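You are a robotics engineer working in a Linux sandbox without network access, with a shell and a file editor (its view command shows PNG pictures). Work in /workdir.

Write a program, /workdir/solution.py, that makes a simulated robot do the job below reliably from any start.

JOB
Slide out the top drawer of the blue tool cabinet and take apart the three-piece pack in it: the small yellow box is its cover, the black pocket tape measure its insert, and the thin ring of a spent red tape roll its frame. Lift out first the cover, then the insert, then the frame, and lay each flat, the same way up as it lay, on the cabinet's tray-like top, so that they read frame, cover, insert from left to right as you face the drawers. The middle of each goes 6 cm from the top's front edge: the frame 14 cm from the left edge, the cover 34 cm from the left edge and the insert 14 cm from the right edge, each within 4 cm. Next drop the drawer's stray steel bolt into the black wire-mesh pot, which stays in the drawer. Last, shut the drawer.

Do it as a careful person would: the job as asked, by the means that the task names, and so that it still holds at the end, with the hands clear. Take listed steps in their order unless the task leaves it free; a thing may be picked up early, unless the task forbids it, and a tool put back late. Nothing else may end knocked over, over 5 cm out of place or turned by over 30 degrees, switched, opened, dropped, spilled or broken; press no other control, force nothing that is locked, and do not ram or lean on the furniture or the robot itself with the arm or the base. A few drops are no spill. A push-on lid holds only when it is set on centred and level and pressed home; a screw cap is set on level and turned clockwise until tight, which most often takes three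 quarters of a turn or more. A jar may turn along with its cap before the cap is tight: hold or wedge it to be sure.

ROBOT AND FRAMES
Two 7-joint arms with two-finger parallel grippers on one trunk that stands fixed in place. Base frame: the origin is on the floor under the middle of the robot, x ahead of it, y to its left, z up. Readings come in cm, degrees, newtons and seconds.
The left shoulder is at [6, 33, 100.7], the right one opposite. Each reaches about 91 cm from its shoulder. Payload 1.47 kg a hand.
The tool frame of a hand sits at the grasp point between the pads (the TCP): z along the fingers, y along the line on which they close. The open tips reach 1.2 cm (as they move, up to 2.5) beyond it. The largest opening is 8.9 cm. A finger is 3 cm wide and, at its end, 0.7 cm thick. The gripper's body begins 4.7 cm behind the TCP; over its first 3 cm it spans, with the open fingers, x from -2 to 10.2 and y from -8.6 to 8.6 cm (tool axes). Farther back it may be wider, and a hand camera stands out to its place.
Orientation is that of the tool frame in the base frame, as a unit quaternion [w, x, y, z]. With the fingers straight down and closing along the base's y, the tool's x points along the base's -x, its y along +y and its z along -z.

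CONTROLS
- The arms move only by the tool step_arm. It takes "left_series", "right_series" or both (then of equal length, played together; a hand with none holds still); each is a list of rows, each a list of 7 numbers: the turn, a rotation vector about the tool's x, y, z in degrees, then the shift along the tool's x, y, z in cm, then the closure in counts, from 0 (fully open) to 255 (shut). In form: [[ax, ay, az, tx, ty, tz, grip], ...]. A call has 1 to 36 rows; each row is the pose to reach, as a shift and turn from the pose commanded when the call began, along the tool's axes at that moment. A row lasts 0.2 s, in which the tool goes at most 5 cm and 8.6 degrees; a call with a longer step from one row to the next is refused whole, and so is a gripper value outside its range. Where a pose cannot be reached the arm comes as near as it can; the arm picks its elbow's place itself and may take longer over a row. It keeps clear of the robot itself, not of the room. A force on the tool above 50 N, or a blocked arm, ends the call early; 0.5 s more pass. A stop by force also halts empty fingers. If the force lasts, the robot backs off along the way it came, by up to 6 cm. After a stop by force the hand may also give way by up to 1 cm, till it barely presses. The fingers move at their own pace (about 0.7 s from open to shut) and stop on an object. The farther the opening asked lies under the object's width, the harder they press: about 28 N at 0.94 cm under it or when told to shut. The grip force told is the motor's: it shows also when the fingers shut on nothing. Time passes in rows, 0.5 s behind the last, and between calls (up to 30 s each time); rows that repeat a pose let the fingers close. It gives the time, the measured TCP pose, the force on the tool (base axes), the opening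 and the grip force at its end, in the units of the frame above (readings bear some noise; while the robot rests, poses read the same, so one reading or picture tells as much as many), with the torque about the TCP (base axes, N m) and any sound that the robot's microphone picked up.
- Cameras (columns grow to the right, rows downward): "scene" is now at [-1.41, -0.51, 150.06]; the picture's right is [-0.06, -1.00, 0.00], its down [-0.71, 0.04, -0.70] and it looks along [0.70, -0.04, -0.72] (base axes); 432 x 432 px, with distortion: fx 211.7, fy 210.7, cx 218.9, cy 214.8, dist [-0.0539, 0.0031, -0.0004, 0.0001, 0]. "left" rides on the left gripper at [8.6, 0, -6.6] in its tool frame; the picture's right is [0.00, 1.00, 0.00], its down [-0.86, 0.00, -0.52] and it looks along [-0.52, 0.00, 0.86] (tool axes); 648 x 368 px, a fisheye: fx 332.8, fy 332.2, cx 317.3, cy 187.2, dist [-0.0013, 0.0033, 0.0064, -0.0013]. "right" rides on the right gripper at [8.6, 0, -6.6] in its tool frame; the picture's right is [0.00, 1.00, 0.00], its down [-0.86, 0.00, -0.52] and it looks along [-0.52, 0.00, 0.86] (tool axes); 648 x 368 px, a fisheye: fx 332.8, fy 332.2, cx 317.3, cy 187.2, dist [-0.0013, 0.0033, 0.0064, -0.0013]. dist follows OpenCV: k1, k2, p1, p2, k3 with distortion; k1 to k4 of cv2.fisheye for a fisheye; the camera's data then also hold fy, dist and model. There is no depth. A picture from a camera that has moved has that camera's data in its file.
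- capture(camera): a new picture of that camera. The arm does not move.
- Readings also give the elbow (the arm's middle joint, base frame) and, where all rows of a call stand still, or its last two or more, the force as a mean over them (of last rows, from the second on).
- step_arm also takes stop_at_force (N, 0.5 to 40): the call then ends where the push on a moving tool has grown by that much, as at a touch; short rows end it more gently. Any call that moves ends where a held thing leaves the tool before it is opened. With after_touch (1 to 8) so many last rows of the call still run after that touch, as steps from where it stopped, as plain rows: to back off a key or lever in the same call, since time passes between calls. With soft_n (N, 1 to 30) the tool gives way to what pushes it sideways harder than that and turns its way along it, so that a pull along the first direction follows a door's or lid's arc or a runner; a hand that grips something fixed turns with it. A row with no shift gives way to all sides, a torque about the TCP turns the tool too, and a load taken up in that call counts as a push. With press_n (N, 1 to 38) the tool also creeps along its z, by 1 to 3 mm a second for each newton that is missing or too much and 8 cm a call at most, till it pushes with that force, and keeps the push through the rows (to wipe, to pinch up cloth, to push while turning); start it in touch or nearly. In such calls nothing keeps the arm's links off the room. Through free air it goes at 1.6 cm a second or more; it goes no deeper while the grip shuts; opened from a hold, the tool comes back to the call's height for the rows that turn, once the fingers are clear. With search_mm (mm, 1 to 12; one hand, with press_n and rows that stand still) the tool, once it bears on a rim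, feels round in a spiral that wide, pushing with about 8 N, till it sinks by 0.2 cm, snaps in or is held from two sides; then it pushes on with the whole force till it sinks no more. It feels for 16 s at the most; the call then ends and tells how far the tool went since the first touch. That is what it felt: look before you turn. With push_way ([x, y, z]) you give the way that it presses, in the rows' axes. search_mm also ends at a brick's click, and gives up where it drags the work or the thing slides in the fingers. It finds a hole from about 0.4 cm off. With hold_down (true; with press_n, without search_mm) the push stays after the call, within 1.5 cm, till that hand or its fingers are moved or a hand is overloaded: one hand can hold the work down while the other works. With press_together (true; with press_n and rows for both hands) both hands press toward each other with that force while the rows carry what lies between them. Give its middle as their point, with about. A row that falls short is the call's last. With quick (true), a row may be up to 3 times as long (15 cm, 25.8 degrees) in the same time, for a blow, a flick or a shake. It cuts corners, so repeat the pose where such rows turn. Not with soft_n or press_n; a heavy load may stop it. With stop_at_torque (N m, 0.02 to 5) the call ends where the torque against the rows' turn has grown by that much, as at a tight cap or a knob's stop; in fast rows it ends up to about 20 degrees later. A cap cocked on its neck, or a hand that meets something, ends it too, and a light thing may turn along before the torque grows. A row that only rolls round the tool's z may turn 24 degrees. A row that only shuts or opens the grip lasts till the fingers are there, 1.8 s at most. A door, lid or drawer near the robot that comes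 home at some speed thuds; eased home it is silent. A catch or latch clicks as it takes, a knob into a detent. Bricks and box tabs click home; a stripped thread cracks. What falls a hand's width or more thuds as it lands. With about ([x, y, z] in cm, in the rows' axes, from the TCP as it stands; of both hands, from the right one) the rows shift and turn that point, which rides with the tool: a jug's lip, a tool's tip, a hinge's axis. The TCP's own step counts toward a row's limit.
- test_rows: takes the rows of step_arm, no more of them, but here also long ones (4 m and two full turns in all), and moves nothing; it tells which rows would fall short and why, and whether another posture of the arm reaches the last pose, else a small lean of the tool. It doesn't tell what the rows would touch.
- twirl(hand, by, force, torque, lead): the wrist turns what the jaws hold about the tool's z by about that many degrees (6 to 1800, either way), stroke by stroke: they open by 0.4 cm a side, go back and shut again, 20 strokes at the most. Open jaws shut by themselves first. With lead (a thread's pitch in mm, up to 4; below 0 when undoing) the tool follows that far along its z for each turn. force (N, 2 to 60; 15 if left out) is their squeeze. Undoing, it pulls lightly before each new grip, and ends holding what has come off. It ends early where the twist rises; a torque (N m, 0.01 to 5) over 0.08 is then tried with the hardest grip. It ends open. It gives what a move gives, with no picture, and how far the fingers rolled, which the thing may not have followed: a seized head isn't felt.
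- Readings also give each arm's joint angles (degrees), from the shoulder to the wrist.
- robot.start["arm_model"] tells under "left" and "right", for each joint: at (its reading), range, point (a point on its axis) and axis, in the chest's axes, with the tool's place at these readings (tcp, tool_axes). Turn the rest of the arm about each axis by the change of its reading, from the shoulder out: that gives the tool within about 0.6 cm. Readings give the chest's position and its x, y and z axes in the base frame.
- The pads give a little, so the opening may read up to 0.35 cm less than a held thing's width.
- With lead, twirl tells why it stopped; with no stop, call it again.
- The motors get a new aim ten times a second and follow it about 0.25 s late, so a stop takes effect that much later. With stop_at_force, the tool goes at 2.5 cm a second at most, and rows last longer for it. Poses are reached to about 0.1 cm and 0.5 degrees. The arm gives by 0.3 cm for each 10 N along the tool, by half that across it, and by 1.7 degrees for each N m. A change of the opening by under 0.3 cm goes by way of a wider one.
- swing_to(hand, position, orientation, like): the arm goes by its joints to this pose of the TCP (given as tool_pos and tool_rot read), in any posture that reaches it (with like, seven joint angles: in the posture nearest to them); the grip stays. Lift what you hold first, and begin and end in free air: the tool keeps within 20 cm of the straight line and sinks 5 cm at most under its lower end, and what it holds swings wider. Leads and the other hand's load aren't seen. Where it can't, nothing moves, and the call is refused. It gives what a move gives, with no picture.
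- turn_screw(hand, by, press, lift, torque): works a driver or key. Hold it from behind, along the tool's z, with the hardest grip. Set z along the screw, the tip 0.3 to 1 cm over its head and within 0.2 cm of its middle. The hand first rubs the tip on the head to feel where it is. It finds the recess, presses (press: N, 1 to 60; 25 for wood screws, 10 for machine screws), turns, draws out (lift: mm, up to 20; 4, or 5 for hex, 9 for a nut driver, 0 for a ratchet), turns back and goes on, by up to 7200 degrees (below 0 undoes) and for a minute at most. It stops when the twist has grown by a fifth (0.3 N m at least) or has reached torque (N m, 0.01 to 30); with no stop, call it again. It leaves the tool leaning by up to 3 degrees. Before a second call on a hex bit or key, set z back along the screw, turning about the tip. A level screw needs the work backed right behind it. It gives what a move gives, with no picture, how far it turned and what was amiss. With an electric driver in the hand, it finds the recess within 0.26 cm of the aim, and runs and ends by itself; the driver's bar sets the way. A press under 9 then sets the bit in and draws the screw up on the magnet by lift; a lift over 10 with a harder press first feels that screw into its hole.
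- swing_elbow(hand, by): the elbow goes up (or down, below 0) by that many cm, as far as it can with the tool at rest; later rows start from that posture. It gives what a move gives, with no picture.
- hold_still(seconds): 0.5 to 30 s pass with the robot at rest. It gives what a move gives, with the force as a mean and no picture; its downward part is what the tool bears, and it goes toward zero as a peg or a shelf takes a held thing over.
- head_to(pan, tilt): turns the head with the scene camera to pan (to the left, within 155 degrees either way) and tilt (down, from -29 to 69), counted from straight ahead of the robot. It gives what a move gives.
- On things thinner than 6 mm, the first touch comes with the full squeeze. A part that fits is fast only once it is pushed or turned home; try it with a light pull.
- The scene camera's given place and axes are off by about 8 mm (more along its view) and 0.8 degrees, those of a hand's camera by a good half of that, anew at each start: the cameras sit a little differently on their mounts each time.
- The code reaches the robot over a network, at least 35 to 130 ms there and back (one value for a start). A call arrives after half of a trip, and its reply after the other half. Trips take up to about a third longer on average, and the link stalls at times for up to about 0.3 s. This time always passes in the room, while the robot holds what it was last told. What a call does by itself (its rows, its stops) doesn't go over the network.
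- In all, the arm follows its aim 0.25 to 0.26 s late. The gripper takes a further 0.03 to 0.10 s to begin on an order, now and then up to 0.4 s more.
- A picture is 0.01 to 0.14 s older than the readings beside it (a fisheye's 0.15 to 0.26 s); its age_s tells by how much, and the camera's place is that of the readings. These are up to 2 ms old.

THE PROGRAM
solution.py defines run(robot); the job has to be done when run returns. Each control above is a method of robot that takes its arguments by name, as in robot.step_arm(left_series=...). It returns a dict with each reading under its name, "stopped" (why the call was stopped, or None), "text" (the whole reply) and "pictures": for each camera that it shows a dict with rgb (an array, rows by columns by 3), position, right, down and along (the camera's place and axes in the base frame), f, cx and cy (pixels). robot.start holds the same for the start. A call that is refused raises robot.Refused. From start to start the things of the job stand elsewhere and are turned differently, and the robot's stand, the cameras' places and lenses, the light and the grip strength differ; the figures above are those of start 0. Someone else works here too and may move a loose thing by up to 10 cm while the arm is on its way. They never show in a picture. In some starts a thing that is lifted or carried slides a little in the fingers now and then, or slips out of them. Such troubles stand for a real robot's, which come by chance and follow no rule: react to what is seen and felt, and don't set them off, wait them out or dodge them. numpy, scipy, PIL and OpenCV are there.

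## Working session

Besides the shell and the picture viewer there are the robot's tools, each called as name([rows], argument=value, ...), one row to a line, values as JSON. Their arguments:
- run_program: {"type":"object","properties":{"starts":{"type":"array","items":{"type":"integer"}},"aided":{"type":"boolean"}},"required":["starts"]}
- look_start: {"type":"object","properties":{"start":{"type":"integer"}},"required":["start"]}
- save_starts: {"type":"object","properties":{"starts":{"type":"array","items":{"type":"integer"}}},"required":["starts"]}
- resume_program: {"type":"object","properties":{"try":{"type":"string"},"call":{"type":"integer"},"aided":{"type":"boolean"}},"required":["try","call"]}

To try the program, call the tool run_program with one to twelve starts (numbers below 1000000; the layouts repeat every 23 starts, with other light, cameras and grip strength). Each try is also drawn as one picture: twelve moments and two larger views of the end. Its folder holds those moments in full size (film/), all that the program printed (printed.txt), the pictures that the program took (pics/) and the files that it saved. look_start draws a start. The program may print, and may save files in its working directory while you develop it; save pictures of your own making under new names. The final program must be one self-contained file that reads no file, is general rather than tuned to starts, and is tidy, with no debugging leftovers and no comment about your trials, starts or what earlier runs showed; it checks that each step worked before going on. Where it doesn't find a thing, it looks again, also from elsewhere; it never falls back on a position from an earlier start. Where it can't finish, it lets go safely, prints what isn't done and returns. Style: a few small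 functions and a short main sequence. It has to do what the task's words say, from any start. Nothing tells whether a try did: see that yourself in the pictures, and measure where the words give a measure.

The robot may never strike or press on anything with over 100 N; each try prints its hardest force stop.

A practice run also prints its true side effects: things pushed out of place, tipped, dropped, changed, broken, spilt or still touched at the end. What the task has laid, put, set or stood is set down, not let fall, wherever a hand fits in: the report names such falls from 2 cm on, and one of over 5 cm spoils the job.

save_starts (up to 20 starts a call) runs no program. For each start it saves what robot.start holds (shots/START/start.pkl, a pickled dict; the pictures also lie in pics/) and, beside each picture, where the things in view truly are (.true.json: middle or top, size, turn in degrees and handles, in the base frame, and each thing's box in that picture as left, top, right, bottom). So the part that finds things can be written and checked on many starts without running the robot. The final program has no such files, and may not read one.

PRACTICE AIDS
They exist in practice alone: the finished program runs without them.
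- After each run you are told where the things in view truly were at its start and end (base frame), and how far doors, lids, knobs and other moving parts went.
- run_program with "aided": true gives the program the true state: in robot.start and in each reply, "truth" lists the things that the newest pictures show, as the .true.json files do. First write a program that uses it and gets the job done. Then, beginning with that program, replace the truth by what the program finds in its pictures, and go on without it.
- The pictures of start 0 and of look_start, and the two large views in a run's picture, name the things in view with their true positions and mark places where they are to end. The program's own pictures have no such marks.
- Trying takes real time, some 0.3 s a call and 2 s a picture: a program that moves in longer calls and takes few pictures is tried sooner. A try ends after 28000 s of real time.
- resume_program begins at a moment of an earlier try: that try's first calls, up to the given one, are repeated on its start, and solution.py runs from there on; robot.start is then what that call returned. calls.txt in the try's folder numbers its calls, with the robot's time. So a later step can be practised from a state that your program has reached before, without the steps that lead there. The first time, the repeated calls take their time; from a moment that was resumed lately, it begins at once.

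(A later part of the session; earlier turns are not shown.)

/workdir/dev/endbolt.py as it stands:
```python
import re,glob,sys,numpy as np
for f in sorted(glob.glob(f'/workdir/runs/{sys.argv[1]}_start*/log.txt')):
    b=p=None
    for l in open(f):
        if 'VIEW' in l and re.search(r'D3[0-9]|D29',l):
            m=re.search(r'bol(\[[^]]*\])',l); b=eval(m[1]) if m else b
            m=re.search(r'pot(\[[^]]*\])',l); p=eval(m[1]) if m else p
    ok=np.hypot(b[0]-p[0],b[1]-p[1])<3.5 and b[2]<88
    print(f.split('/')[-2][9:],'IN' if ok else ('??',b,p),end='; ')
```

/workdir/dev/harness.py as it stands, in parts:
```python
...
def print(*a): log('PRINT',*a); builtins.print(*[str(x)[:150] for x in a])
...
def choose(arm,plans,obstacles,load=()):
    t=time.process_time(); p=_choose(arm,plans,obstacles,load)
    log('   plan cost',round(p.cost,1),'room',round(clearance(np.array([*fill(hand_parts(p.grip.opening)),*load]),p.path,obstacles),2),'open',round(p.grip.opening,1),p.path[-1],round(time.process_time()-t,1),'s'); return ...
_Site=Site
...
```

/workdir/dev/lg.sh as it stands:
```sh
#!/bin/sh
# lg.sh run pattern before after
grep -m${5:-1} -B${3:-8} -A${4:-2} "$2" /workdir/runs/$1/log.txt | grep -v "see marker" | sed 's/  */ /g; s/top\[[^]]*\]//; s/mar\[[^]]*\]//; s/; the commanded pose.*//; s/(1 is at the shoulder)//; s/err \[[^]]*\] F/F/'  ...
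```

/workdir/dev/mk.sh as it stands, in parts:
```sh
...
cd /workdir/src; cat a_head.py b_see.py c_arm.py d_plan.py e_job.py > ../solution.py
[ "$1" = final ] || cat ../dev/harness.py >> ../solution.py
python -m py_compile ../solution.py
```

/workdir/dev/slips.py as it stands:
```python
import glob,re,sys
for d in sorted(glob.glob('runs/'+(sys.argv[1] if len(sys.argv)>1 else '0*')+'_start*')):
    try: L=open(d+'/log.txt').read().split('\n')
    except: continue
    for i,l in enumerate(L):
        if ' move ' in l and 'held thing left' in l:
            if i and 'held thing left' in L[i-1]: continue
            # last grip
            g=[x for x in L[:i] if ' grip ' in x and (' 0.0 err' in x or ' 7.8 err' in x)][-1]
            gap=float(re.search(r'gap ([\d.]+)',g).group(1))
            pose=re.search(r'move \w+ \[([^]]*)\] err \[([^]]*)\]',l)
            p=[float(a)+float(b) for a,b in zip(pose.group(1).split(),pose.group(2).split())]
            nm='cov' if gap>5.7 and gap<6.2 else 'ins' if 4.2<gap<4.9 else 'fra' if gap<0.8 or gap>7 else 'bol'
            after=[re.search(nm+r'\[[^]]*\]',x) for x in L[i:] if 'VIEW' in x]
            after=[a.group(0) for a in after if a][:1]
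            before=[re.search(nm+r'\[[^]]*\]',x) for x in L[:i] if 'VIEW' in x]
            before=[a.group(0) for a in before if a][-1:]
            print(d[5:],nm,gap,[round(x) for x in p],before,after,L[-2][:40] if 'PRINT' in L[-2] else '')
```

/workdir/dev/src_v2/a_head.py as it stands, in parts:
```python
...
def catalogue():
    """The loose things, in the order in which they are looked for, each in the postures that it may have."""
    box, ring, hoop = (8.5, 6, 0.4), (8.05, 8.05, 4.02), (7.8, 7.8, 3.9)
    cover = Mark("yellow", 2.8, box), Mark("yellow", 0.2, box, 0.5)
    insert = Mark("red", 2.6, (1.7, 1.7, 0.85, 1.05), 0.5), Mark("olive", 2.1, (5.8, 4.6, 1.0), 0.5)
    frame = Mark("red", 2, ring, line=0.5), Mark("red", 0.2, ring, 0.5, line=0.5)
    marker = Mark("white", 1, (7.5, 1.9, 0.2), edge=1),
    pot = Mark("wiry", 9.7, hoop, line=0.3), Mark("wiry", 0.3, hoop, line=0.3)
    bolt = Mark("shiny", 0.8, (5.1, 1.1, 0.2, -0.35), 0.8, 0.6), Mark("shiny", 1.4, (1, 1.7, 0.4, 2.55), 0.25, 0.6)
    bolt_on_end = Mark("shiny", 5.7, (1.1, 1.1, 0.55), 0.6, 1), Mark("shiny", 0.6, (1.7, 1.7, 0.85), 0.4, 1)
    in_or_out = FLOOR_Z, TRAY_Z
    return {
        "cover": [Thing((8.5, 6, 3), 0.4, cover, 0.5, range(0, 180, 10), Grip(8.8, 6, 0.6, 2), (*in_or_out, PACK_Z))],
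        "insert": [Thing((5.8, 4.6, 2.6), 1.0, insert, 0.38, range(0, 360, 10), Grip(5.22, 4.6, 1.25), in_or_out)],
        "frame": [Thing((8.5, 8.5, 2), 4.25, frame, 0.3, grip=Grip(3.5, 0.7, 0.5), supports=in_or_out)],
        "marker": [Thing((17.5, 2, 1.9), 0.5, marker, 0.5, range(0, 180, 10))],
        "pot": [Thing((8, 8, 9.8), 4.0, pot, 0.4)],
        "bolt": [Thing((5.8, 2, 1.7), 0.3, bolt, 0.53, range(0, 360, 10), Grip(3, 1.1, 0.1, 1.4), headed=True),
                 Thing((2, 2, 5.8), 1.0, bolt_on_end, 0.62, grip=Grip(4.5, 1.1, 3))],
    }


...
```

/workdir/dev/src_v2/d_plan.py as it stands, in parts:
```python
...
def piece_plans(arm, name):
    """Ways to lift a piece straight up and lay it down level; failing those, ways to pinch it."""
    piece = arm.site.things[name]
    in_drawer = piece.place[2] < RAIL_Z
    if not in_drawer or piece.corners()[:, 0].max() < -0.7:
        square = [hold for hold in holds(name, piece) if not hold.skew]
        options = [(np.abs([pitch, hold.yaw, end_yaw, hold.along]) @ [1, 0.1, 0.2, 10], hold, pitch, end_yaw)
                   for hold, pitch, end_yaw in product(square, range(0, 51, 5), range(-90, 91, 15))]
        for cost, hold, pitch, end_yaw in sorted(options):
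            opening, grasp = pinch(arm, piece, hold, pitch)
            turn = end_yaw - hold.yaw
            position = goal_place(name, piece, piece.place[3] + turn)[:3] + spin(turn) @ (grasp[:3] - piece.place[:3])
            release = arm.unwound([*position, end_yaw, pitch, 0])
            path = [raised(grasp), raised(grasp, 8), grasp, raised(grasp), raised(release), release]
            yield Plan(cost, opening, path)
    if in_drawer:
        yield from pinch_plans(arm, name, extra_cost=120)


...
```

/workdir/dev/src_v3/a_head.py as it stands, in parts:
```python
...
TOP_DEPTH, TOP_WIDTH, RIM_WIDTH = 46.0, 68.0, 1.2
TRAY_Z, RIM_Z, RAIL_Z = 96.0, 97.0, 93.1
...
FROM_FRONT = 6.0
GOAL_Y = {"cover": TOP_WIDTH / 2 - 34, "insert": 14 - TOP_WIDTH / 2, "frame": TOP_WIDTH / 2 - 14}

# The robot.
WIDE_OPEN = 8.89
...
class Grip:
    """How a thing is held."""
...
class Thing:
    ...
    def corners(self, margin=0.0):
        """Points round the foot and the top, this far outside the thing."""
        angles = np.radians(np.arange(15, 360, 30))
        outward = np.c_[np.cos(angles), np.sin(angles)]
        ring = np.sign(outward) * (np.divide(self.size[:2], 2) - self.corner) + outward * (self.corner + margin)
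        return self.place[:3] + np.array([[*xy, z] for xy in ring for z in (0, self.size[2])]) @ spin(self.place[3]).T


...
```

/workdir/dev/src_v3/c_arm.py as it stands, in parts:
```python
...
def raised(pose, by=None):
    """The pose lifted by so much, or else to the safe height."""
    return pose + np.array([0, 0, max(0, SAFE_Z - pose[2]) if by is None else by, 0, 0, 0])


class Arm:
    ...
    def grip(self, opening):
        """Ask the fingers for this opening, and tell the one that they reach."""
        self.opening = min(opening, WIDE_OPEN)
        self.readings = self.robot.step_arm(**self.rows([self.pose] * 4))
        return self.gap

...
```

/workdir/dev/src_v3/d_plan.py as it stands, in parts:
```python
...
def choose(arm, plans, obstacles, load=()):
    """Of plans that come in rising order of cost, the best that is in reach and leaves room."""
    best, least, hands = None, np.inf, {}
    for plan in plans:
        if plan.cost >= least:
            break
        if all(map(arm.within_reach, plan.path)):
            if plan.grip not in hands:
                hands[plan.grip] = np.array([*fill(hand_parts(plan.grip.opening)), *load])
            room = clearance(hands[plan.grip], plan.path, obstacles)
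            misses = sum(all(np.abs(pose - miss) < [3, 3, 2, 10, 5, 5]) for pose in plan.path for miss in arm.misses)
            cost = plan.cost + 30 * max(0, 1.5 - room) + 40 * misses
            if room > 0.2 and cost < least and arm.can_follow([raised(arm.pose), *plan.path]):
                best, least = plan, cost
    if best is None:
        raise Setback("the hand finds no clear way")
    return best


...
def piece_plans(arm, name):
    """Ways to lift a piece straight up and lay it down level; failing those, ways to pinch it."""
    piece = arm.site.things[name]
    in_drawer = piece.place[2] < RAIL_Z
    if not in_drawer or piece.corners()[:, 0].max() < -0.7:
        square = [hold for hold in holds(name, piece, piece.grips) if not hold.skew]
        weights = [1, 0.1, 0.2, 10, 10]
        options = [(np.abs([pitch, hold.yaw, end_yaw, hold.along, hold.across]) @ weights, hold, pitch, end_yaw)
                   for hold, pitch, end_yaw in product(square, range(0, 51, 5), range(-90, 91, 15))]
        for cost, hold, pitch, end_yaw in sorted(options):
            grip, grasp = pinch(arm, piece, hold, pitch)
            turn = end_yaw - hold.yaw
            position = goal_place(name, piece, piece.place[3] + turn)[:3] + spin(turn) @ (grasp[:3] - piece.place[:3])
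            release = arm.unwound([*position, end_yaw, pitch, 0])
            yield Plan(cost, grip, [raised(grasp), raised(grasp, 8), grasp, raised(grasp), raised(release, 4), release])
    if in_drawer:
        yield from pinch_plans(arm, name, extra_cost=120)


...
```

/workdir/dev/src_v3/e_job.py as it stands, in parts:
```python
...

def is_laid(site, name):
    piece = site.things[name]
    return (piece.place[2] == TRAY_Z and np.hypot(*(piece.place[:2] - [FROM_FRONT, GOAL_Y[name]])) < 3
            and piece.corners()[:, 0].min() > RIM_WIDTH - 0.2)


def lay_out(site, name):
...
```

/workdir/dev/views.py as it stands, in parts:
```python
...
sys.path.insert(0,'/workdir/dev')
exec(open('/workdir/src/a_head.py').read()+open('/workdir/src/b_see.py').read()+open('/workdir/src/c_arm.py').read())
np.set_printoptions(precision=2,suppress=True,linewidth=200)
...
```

View /workdir/dev/pics/v.png

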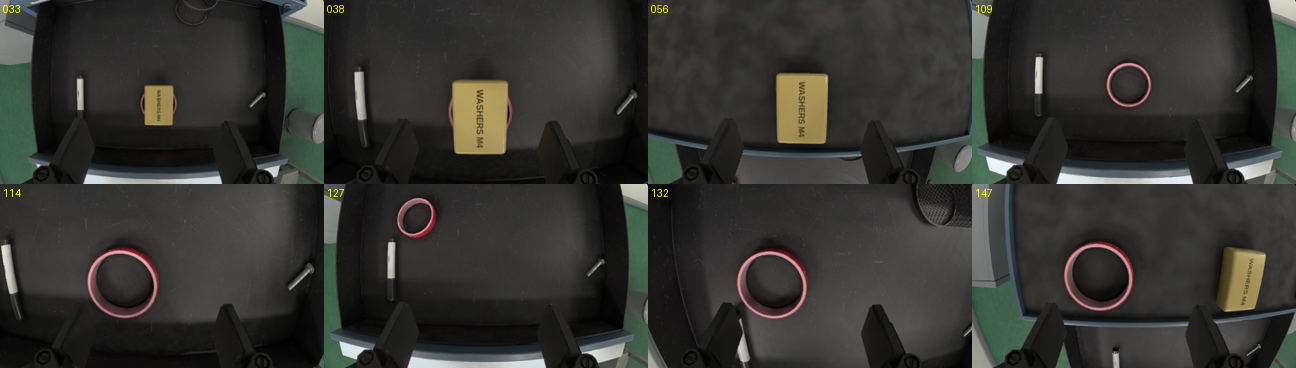

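```bash
cd /workdir; rm -rf src; cp -r dev/src_v2 src; python - <<'EOF'
def sub(path,a,b):
    s=open(path).read(); assert s.count(a)==1,(path,a,s.count(a)); open(path,'w').write(s.replace(a,b))
sub('src/d_plan.py','raised(grasp), raised(release), release]','raised(grasp), raised(release, 4), release]')
sub('src/a_head.py','Grip(3.5, 0.7, 0.5)','Grip(3.5, 0.7, 0.3)')
s=open('dev/harness.py').read().replace('p.grip.opening','p.opening'); open('dev/harness.py','w').write(s)
EOF
diff -r src dev/src_v2; awk 'length>120' src/*.py; dev/mk.sh
```

```text
diff -r src/a_head.py dev/src_v2/a_head.py
143c143
<         "frame": [Thing((8.5, 8.5, 2), 4.25, frame, 0.3, grip=Grip(3.5, 0.7, 0.3), supports=in_or_out)],
---
>         "frame": [Thing((8.5, 8.5, 2), 4.25, frame, 0.3, grip=Grip(3.5, 0.7, 0.5), supports=in_or_out)],
diff -r src/d_plan.py dev/src_v2/d_plan.py
118c118
<             path = [raised(grasp), raised(grasp, 8), grasp, raised(grasp), raised(release, 4), release]
---
>             path = [raised(grasp), raised(grasp, 8), grasp, raised(grasp), raised(release), release]
```

run_program(starts=[263,264,265,266,267,268,269,270,271,272,273,274], aided=true)

```text
start 263: the program ran to its end; ended at 323 s after 148 calls; force stops 0; side effects: none; picture: runs/041_start263/film.png
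truly, at the start (base frame, cm): top tool cabinet drawer middle [81.2, 5.0, 85.2], slid to 0.0 (shut 0.0, open 37.5); tool cabinet top top [91.8, 5.0, 96.0], turned -90.0 degrees
truly, at the end (base frame, cm): top tool cabinet drawer middle [81.2, 5.0, 85.2], slid to -0.0 (shut 0.0, open 37.5); washer box middle [76.7, 5.3, 97.5], turned 164.0 degrees; tool cabinet top top [91.8, 5.0, 96.0], turned -90.0 degrees; pocket tape measure middle [74.8, -14.8, 97.3], turned -180.0 degrees; spent tape roll middle [76.5, 25.0, 97.0], turned 174.0 degrees
truly, parts that move: top tool cabinet drawer slides from 0 (shut) to 375 (open) mm: 0 at the start, 0 to 375 on the way, -0 at the end; second tool cabinet drawer slides from 0 (shut) to 375 (open) mm: 0 at the start, 0 to 0 on the way, 0 at the end; third tool cabinet drawer slides from 0 (shut) to 375 (open) mm: 0 at the start, 0 to 0 on the way, 0 at the end
The job is done.

start 264: the program ran to its end; ended at 293 s after 134 calls; force stops 0; side effects: none; picture: runs/041_start264/film.png
truly, at the start (base frame, cm): top tool cabinet drawer middle [81.2, 5.0, 85.2], slid to 0.0 (shut 0.0, open 37.5); tool cabinet top top [91.8, 5.0, 96.0], turned -90.0 degrees
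truly, at the end (base frame, cm): top tool cabinet drawer middle [81.2, 5.0, 85.2], slid to -0.0 (shut 0.0, open 37.5); washer box middle [76.6, 4.9, 97.5], turned 165.0 degrees; tool cabinet top top [91.8, 5.0, 96.0], turned -90.0 degrees; pocket tape measure middle [74.7, -15.1, 97.3], turned -180.0 degrees; spent tape roll middle [76.2, 25.0, 97.0], turned -177.0 degrees; pen pot middle [100.1, -20.0, 86.8], turned 120.0 degrees
truly, parts that move: top tool cabinet drawer slides from 0 (shut) to 375 (open) mm: 0 at the start, 0 to 375 on the way, -0 at the end; second tool cabinet drawer slides from 0 (shut) to 375 (open) mm: 0 at the start, 0 to 0 on the way, 0 at the end; third tool cabinet drawer slides from 0 (shut) to 375 (open) mm: 0 at the start, 0 to 0 on the way, 0 at the end
The job is done.

start 265: the program ran to its end; ended at 356 s after 168 calls; force stops 0; side effects: none; picture: runs/041_start265/film.png
truly, at the start (base frame, cm): top tool cabinet drawer middle [76.2, 5.0, 85.2], slid to 0.0 (shut 0.0, open 37.5); tool cabinet top top [86.8, 5.0, 96.0], turned -90.0 degrees
truly, at the end (base frame, cm): top tool cabinet drawer middle [76.2, 5.0, 85.2], slid to -0.0 (shut 0.0, open 37.5); washer box middle [71.3, 5.1, 97.5], turned -180.0 degrees; tool cabinet top top [86.8, 5.0, 96.0], turned -90.0 degrees; pocket tape measure middle [70.3, -15.0, 97.3], turned -179.0 degrees; spent tape roll middle [70.9, 25.0, 97.0], turned -145.0 degrees
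truly, parts that move: top tool cabinet drawer slides from 0 (shut) to 375 (open) mm: 0 at the start, 0 to 375 on the way, -0 at the end; second tool cabinet drawer slides from 0 (shut) to 375 (open) mm: 0 at the start, 0 to 0 on the way, 0 at the end; third tool cabinet drawer slides from 0 (shut) to 375 (open) mm: 0 at the start, 0 to 0 on the way, 0 at the end
Setback: the left hand did not get through: stopped in row 11 (left hand): the held thing left the tool; the commanded pose is now the measured one
The job is done.

start 266: the program ran to its end; ended at 429 s after 204 calls; force stops 0; side effects: none; picture: runs/041_start266/film.png
truly, at the start (base frame, cm): top tool cabinet drawer middle [81.2, 0.0, 85.2], slid to 0.0 (shut 0.0, open 37.5); tool cabinet top top [91.8, 0.0, 96.0], turned -90.0 degrees
truly, at the end (base frame, cm): top tool cabinet drawer middle [81.2, 0.0, 85.2], slid to -0.0 (shut 0.0, open 37.5); washer box middle [75.8, 0.2, 97.5], turned -180.0 degrees; tool cabinet top top [91.8, 0.0, 96.0], turned -90.0 degrees; pocket tape measure middle [74.6, -19.6, 97.3], turned -179.0 degrees; spent tape roll middle [75.7, 20.4, 97.0], turned -174.0 degrees; pen pot middle [105.3, -7.3, 86.8], turned -14.0 degrees
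truly, parts that move: top tool cabinet drawer slides from 0 (shut) to 375 (open) mm: 0 at the start, 0 to 375 on the way, -0 at the end; second tool cabinet drawer slides from 0 (shut) to 375 (open) mm: 0 at the start, 0 to 0 on the way, 0 at the end; third tool cabinet drawer slides from 0 (shut) to 375 (open) mm: 0 at the start, 0 to 0 on the way, 0 at the end
Setback: the right hand did not get through: stopped in row 9 (right hand): the held thing left the tool; the commanded pose is now the measured one
Setback: the right hand did not get through: stopped in row 22 (right hand): the held thing left the tool; the commanded pose is now the measured one
Setback: the bolt had to be shifted into the open first
The job is done.

start 267: the program ran to its end; ended at 309 s after 141 calls; force stops 0; side effects: none; picture: runs/041_start267/film.png
truly, at the start (base frame, cm): top tool cabinet drawer middle [76.2, 5.0, 85.2], slid to 0.0 (shut 0.0, open 37.5); tool cabinet top top [86.8, 5.0, 96.0], turned -90.0 degrees
truly, at the end (base frame, cm): top tool cabinet drawer middle [76.2, 5.0, 85.2], slid to -0.0 (shut 0.0, open 37.5); washer box middle [71.2, 4.1, 97.5], turned -179.0 degrees; tool cabinet top top [86.8, 5.0, 96.0], turned -90.0 degrees; pocket tape measure middle [69.8, -15.8, 97.3], turned -180.0 degrees; spent tape roll middle [71.1, 22.9, 97.0], turned -164.0 degrees; pen pot middle [100.6, 4.7, 86.8], turned 137.0 degrees
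truly, parts that move: top tool cabinet drawer slides from 0 (shut) to 375 (open) mm: 0 at the start, 0 to 375 on the way, -0 at the end; second tool cabinet drawer slides from 0 (shut) to 375 (open) mm: 0 at the start, 0 to 0 on the way, 0 at the end; third tool cabinet drawer slides from 0 (shut) to 375 (open) mm: 0 at the start, 0 to 0 on the way, 0 at the end
The job is done.

start 268: the program ran to its end; ended at 357 s after 171 calls; force stops 0; side effects: none; picture: runs/041_start268/film.png
truly, at the start (base frame, cm): top tool cabinet drawer middle [81.2, 5.0, 85.2], slid to 0.0 (shut 0.0, open 37.5); tool cabinet top top [91.8, 5.0, 96.0], turned -90.0 degrees
truly, at the end (base frame, cm): top tool cabinet drawer middle [81.2, 5.0, 85.2], slid to -0.0 (shut 0.0, open 37.5); washer box middle [75.7, 4.9, 97.5], turned -180.0 degrees; tool cabinet top top [91.8, 5.0, 96.0], turned -90.0 degrees; pocket tape measure middle [74.6, -15.1, 97.3], turned 180.0 degrees; spent tape roll middle [75.7, 25.1, 97.0], turned -175.0 degrees; bolt middle [90.0, -12.3, 85.1], turned -67.0 degrees; pen pot middle [90.9, -11.0, 86.8], turned -6.0 degrees
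truly, parts that move: top tool cabinet drawer slides from 0 (shut) to 375 (open) mm: 0 at the start, 0 to 375 on the way, -0 at the end; second tool cabinet drawer slides from 0 (shut) to 375 (open) mm: 0 at the start, 0 to 0 on the way, 0 at the end; third tool cabinet drawer slides from 0 (shut) to 375 (open) mm: 0 at the start, 0 to 0 on the way, 0 at the end
Setback: the bolt had to be shifted into the open first
The job is done.

start 269: the program ran to its end; ended at 383 s after 190 calls; force stops 0; side effects: roll spent tipped; picture: runs/041_start269/film.png
truly, at the start (base frame, cm): top tool cabinet drawer middle [76.2, 5.0, 85.2], slid to 0.0 (shut 0.0, open 37.5); tool cabinet top top [86.8, 5.0, 96.0], turned -90.0 degrees
truly, at the end (base frame, cm): top tool cabinet drawer middle [76.2, 5.0, 85.2], slid to -0.0 (shut 0.0, open 37.5); washer box middle [70.8, 4.7, 97.5], turned -180.0 degrees; tool cabinet top top [86.8, 5.0, 96.0], turned -90.0 degrees; pocket tape measure middle [69.7, -13.5, 97.3], turned 178.0 degrees; spent tape roll middle [70.6, 24.4, 97.0], turned -12.0 degrees; bolt middle [93.1, -15.7, 83.1], turned 21.0 degrees; pen pot middle [93.1, -15.3, 86.8], turned 93.0 degrees
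truly, parts that move: top tool cabinet drawer slides from 0 (shut) to 375 (open) mm: 0 at the start, 0 to 375 on the way, -0 at the end; second tool cabinet drawer slides from 0 (shut) to 375 (open) mm: 0 at the start, 0 to 0 on the way, 0 at the end; third tool cabinet drawer slides from 0 (shut) to 375 (open) mm: 0 at the start, 0 to 0 on the way, 0 at the end
Setback: the left hand did not get through: stopped in row 9 (left hand): the held thing left the tool; the commanded pose is now the measured one
Setback: the left hand did not get through: stopped in row 12 (left hand): the held thing left the tool; the commanded pose is now the measured one
Setback: the right hand did not get through: stopped in row 11 (right hand): the held thing left the tool; the commanded pose is now the measured one
The job is done.

start 270: the program ran to its end; ended at 412 s after 186 calls; force stops 0; side effects: none; picture: runs/041_start270/film.png
truly, at the start (base frame, cm): top tool cabinet drawer middle [81.2, 5.0, 85.2], slid to 0.0 (shut 0.0, open 37.5); tool cabinet top top [91.8, 5.0, 96.0], turned -90.0 degrees
truly, at the end (base frame, cm): top tool cabinet drawer middle [81.2, 5.0, 85.2], slid to -0.0 (shut 0.0, open 37.5); washer box middle [76.9, 5.2, 97.5], turned 165.0 degrees; tool cabinet top top [91.8, 5.0, 96.0], turned -90.0 degrees; pocket tape measure middle [74.9, -14.9, 97.3], turned -179.0 degrees; spent tape roll middle [76.3, 25.0, 97.0], turned 174.0 degrees
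truly, parts that move: top tool cabinet drawer slides from 0 (shut) to 375 (open) mm: 0 at the start, 0 to 375 on the way, -0 at the end; second tool cabinet drawer slides from 0 (shut) to 375 (open) mm: 0 at the start, 0 to 0 on the way, 0 at the end; third tool cabinet drawer slides from 0 (shut) to 375 (open) mm: 0 at the start, 0 to 0 on the way, 0 at the end
Setback: the right hand did not get through: stopped in row 19 (right hand): the held thing left the tool; the commanded pose is now the measured one
Setback: the bolt had to be shifted into the open first
The job is done.

start 271: the program ran to its end; ended at 313 s after 150 calls; force stops 0; side effects: none; picture: runs/041_start271/film.png
truly, at the start (base frame, cm): top tool cabinet drawer middle [64.5, -57.4, 85.2], slid to 0.0 (shut 0.0, open 37.5); tool cabinet top top [72.0, -64.9, 96.0], turned -135.0 degrees
truly, at the end (base frame, cm): top tool cabinet drawer middle [64.5, -57.4, 85.2], slid to -0.0 (shut 0.0, open 37.5); washer box middle [60.9, -54.0, 97.5], turned 135.0 degrees; tool cabinet top top [72.0, -64.9, 96.0], turned -135.0 degrees; pocket tape measure middle [45.7, -67.3, 97.3], turned 135.0 degrees; spent tape roll middle [75.0, -40.0, 97.0], turned 130.0 degrees
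truly, parts that move: top tool cabinet drawer slides from 0 (shut) to 375 (open) mm: 0 at the start, 0 to 344 on the way, -0 at the end; second tool cabinet drawer slides from 0 (shut) to 375 (open) mm: 0 at the start, 0 to 0 on the way, 0 at the end; third tool cabinet drawer slides from 0 (shut) to 375 (open) mm: 0 at the start, 0 to 0 on the way, 0 at the end
Setback: the bolt had to be shifted into the open first
The job is done.

start 272: the program ran to its end; ended at 284 s after 131 calls; force stops 0; side effects: none; picture: runs/041_start272/film.png
truly, at the start (base frame, cm): top tool cabinet drawer middle [60.9, -60.9, 85.2], slid to 0.0 (shut 0.0, open 37.5); tool cabinet top top [68.4, -68.4, 96.0], turned -135.0 degrees
truly, at the end (base frame, cm): top tool cabinet drawer middle [60.9, -60.9, 85.2], slid to -0.0 (shut 0.0, open 37.5); washer box middle [57.3, -57.3, 97.5], turned 134.0 degrees; tool cabinet top top [68.4, -68.4, 96.0], turned -135.0 degrees; pocket tape measure middle [42.1, -70.5, 97.3], turned 135.0 degrees; spent tape roll middle [71.4, -43.3, 97.0], turned 133.0 degrees
truly, parts that move: top tool cabinet drawer slides from 0 (shut) to 375 (open) mm: 0 at the start, 0 to 343.2 on the way, -0 at the end; second tool cabinet drawer slides from 0 (shut) to 375 (open) mm: 0 at the start, 0 to 0 on the way, 0 at the end; third tool cabinet drawer slides from 0 (shut) to 375 (open) mm: 0 at the start, 0 to 0 on the way, 0 at the end; fourth tool cabinet drawer slides from 0 (shut) to 375 (open) mm: 0 at the start, 0 to 0 on the way, 0 at the end
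The job is done.

start 273: the program ran to its end; ended at 326 s after 150 calls; force stops 0; side effects: none; picture: runs/041_start273/film.png
truly, at the start (base frame, cm): top tool cabinet drawer middle [76.2, 5.0, 85.2], slid to 0.0 (shut 0.0, open 37.5); tool cabinet top top [86.8, 5.0, 96.0], turned -90.0 degrees
truly, at the end (base frame, cm): top tool cabinet drawer middle [76.2, 5.0, 85.2], slid to -0.0 (shut 0.0, open 37.5); washer box middle [70.6, 5.5, 97.5], turned -179.0 degrees; tool cabinet top top [86.8, 5.0, 96.0], turned -90.0 degrees; pocket tape measure middle [69.5, -14.6, 97.3], turned 180.0 degrees; spent tape roll middle [70.8, 25.6, 97.0], turned -160.0 degrees
truly, parts that move: top tool cabinet drawer slides from 0 (shut) to 375 (open) mm: 0 at the start, 0 to 375 on the way, -0 at the end; second tool cabinet drawer slides from 0 (shut) to 375 (open) mm: 0 at the start, 0 to 0 on the way, 0 at the end; third tool cabinet drawer slides from 0 (shut) to 375 (open) mm: 0 at the start, 0 to 0 on the way, 0 at the end
The job is done.

start 274: the program ran to its end; ended at 446 s after 228 calls; force stops 0; side effects: none; picture: runs/041_start274/film.png
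truly, at the start (base frame, cm): top tool cabinet drawer middle [86.2, 0.0, 85.2], slid to 0.0 (shut 0.0, open 37.5); tool cabinet top top [96.8, 0.0, 96.0], turned -90.0 degrees
truly, at the end (base frame, cm): top tool cabinet drawer middle [86.2, 0.0, 85.2], slid to -0.0 (shut 0.0, open 37.5); washer box middle [80.8, 0.1, 97.5], turned 179.0 degrees; tool cabinet top top [96.8, 0.0, 96.0], turned -90.0 degrees; pocket tape measure middle [79.8, -20.2, 97.3], turned 180.0 degrees; spent tape roll middle [81.5, 20.0, 97.0], turned -175.0 degrees
truly, parts that move: top tool cabinet drawer slides from 0 (shut) to 375 (open) mm: 0 at the start, 0 to 375 on the way, -0 at the end; second tool cabinet drawer slides from 0 (shut) to 375 (open) mm: 0 at the start, 0 to 0 on the way, 0 at the end; third tool cabinet drawer slides from 0 (shut) to 375 (open) mm: 0 at the start, 0 to 0 on the way, 0 at the end
Setback: the bolt had to be shifted into the open first
Setback: the right hand did not get through: stopped in row 4 (right hand): the held thing left the tool; the commanded pose is now the measured one
Setback: the bolt had to be shifted into the open first
The job is done.
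```

```bash
cd /workdir; python dev/slips.py 041 | sed 's/PRINT.*//' | tr -d "'" | cut -c1-150; W=200 dev/lg.sh 041_start269 "move.*held thing left" 5 4 2 | sed 's/cov\[[^]]*\]//; s/ins\[[^]]*\]//; s/J \[[^]]*\]//' | grep -v "see [cibp]"
```

```text
041_start265 fra 0.64 [1, 21, 103, 9, 0, 0] [fra[-23.7,0.3,81.9,179.4,0.0]] [fra[-12.3,7.6,81.9,-147.6,0.0]] 
041_start266 bol 1.0 [-31, -18, 104, 9, -10, 0] [bol[-32.1,-18.0,81.9,7.6,0.0]] [bol[-24.6,-26.3,80.8,57.6,120.0]] 
041_start266 bol 0.98 [-11, -11, 105, 5, 25, 0] [bol[-24.6,-26.3,80.8,57.6,120.0]] [bol[-6.3,-17.1,81.1,96.6,172.0]] 
041_start269 fra 0.6 [-6, 16, 103, 9, 0, 0] [fra[-23.2,0.4,81.9,179.6,0.0]] [fra[-18.2,3.8,81.9,-178.4,0.0]] 
041_start269 fra 0.63 [6, 24, 103, 14, 0, 0] [fra[-18.2,3.8,81.9,-178.4,0.0]] [fra[-12.7,15.0,81.9,-7.4,180.0]] 
041_start269 bol 0.96 [-20, -20, 104, 22, 9, 0] [bol[-29.0,-20.8,81.9,58.6,0.0]] [bol[-18.8,-21.2,81.4,47.6,60.0]] 
041_start270 bol 1.0 [-16, -16, 104, 53, 11, 0] [bol[-22.9,-26.3,81.9,129.8,0.0]] [bol[-13.1,-27.2,81.4,-15.2,60.0]] 
041_start274 fra 0.02 [-32, 8, 87, -5, -10, 0] [fra[7.4,20.2,96.0,-174.8,0.0]] [fra[7.4,20.2,96.0,-174.8,0.0]] 
76 t162.2 move left [-23. 4.5 87.5 -0. 0. 0. ] F [0.7, -0.1, -0.5] gap 3.45  4 
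77 t165.9 move left [-23. 4.5 84.7 -0. 0. 0. ] F [0.5, -0.3, 0.0] gap 3.45  4 
78 t167.6 grip left 0.0 err F [-0.2, 0.1, 0.1] gap 0.6  
79 t170.4 move left [-23. 4.5 92.7 -0. 0. 0. ] F [-0.3, -0.9, 0.6] gap 0.6  
80 t172.8 move left [-23.1 4.6 103.5 -0.2 0. 0. ] F [-0.7, 0.3, -1.1] gap 0.6  
81 t175.1 move left [ 6.1 23.9 102.8 15. 0. 0. ] F [0.4, 1.3, -1.7] gap 0.0  stopped in row 9 (left hand): the held thing left the tool
PRINT Setback: the left hand did not get through: stopped in row 9 (left hand): the held thing left the tool
83 t178.2 move left [-27. 0.4 105.5 0. 28. 0. ] F [0.3, -0.3, -0.3] gap 8.86  
84 VIEW 10 D 37.83 D37.5    fra[-18.2,3.8,81.9,-178.4,0.0] bol[-29.0,-20.8,81.9,58.6,0.0] pot[-8.3,-19.9,81.9,92.6,0.0] 
 see frame [-18.13 3.6 81.9 0. ] 0.65 err [ 0.05 -0.18 0. 0. ]
--
92 t194.3 move left [-18. 7.9 84.7 0. 0. 0. ] F [-0.1, -0.4, -0.2] gap 3.5  4 
93 t196.0 grip left 0.0 err F [-0.4, 0.0, 0.7] gap 0.63  
94 t198.8 move left [-18. 7.9 92.7 0. 0. 0. ] F [-0.1, 0.6, -1.0] gap 0.63  
95 t201.2 move left [-18. 7.9 103.5 -0.1 0.1 -0. ] F [0.3, 0.4, -0.1] gap 0.63  
 SOUND heard thud
96 t204.2 move left [ 6.1 23.9 102.8 15. 0. 0. ] F [-0.8, -0.3, -1.2] gap 0.0  stopped in row 12 (left hand): the held thing left the tool
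97 t205.6 move left [ 5.8 23.6 103.5 14.5 -0.2 0.1] F [-0.1, 0.4, -0.4] gap 0.0  
PRINT Setback: the left hand did not get through: stopped in row 12 (left hand): the held thing left the tool
99 t209.2 move left [-22. 3.8 105.5 0. 28. 0. ] F [-0.4, -0.7, 0.9] gap 8.85  
100 VIEW 12 D 37.83 D37.5    fra[-12.7,15.0,81.9,-7.4,180.0] bol[-29.0,-20.8,81.9,58.6,0.0] pot[-8.3,-19.9,81.9,92.6,0.0] 
```

```bash
cd /workdir; python dev/endbolt.py 041; grep -n "see frame\|VIEW" runs/041_start267/log.txt | sed 's/  */ /g; s/mar\[[^]]*\]//; s/bol\[[^]]*\]//; s/pot\[[^]]*\]//; s/cov\[[^]]*\]//; s/ins\[[^]]*\]//' | sed -n 12,22p | cut -c1-150; python - <<'EOF'
import glob,re,numpy as np
E=[]
for f in glob.glob('/workdir/runs/0[234]*_start*/log.txt'):
    m=re.findall(r'top\[([^]]*)\]',open(f).read())
    if len(m)>2: E.append([float(x) for x in m[-1].split(',')])
E=np.array(E); E[:,2]=(E[:,2]+180)%360-180
print(len(E),E.mean(0).round(2),E.std(0).round(2),np.abs(E).max(0))
EOF
```

```text
263 IN; 264 IN; 265 IN; 266 IN; 267 IN; 268 IN; 269 IN; 270 IN; 271 IN; 272 IN; 273 IN; 274 IN; 89: see frame [-23.48 0.95 81.9 0. ] 0.65 err [0.06 0.03 0. 0. ]
102:86 VIEW 10 D 37.98 D37.5  top[-0.0,0.9,-0.4]  fra[7.4,18.8,96.0,-164.4,0.0]   
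103: see frame [ 7.35 18.9 96. 0. ] 0.62 err [-0.04 0.11 0. 0. ]
107:91 VIEW 11 D 37.98 D37.5  top[-0.0,0.9,-0.4]  fra[7.4,18.8,96.0,-164.4,0.0]  
109: see frame None 0.28 err 
113:94 VIEW 12 D 37.98 D37.5  top[-0.0,0.9,-0.4]  fra[7.4,18.8,96.0,-164.4,0.0]  
119:98 VIEW 13 D 37.98 D37.5  top[-0.0,0.9,-0.4]  fra[7.4,18.8,96.0,-164.4,0.0]   
129:108 VIEW 14 D 37.98 D37.5  top[-0.0,0.9,-0.4]  fra[7.4,18.8,96.0,-164.4,0.0]   
131: see frame None 0.28 err 
142:117 VIEW 15 D 37.98 D37.5  top[-0.0,0.9,-0.4]  fra[7.4,18.8,96.0,-164.4,0.0]   
144: see frame None 0.28 err 
156 [-0.06 -0.12  0.04] [0.23 0.45 0.36] [0.7 1.4 1. ]
```

```bash
cd /workdir; python - <<'EOF'
def sub(path,a,b):
    s=open(path).read(); assert s.count(a)==1,(path,a,s.count(a)); open(path,'w').write(s.replace(a,b))
sub('src/e_job.py','''def is_laid(site, name):
    piece = site.things[name]
    return (piece.place[2] == TRAY_Z and np.hypot(*(piece.place[:2] - [FROM_FRONT, GOAL_Y[name]])) < 3
            and piece.corners()[:, 0].min() > RIM_WIDTH - 0.2)
''','''def is_laid(site, name):
    """Whether a piece lies on the tray, clear of the rim and near enough to its spot."""
    piece = site.things[name]
    offset = (piece.place[:2] - [FROM_FRONT, GOAL_Y[name]]) / LEEWAY
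    return piece.place[2] == TRAY_Z and np.hypot(*offset) < 1 and piece.corners()[:, 0].min() > RIM_WIDTH - 0.2
''')
sub('src/a_head.py','''"frame": TOP_WIDTH / 2 - 14}
''','''"frame": TOP_WIDTH / 2 - 14}
LEEWAY = (3.2, 2.2)  # in x and y: the 4 cm allowed, less the doubt about where the cabinet stands
''')
EOF
awk 'length>120' src/*.py; rm -rf dev/src_v4; cp -r src dev/src_v4; dev/mk.sh final; cp solution.py dev/final_v4.py; md5sum solution.py; wc -l solution.py; grep -n "open(\|pickle\|truth\|import" solution.py
```

```text
30c82794f915568fc3132561359762db  solution.py
977 solution.py
8:from collections import namedtuple
9:from contextlib import contextmanager
10:from dataclasses import dataclass, replace
11:from itertools import product
13:import cv2
14:import numpy as np
15:from scipy.ndimage import map_coordinates
16:from scipy.spatial.transform import Rotation
```

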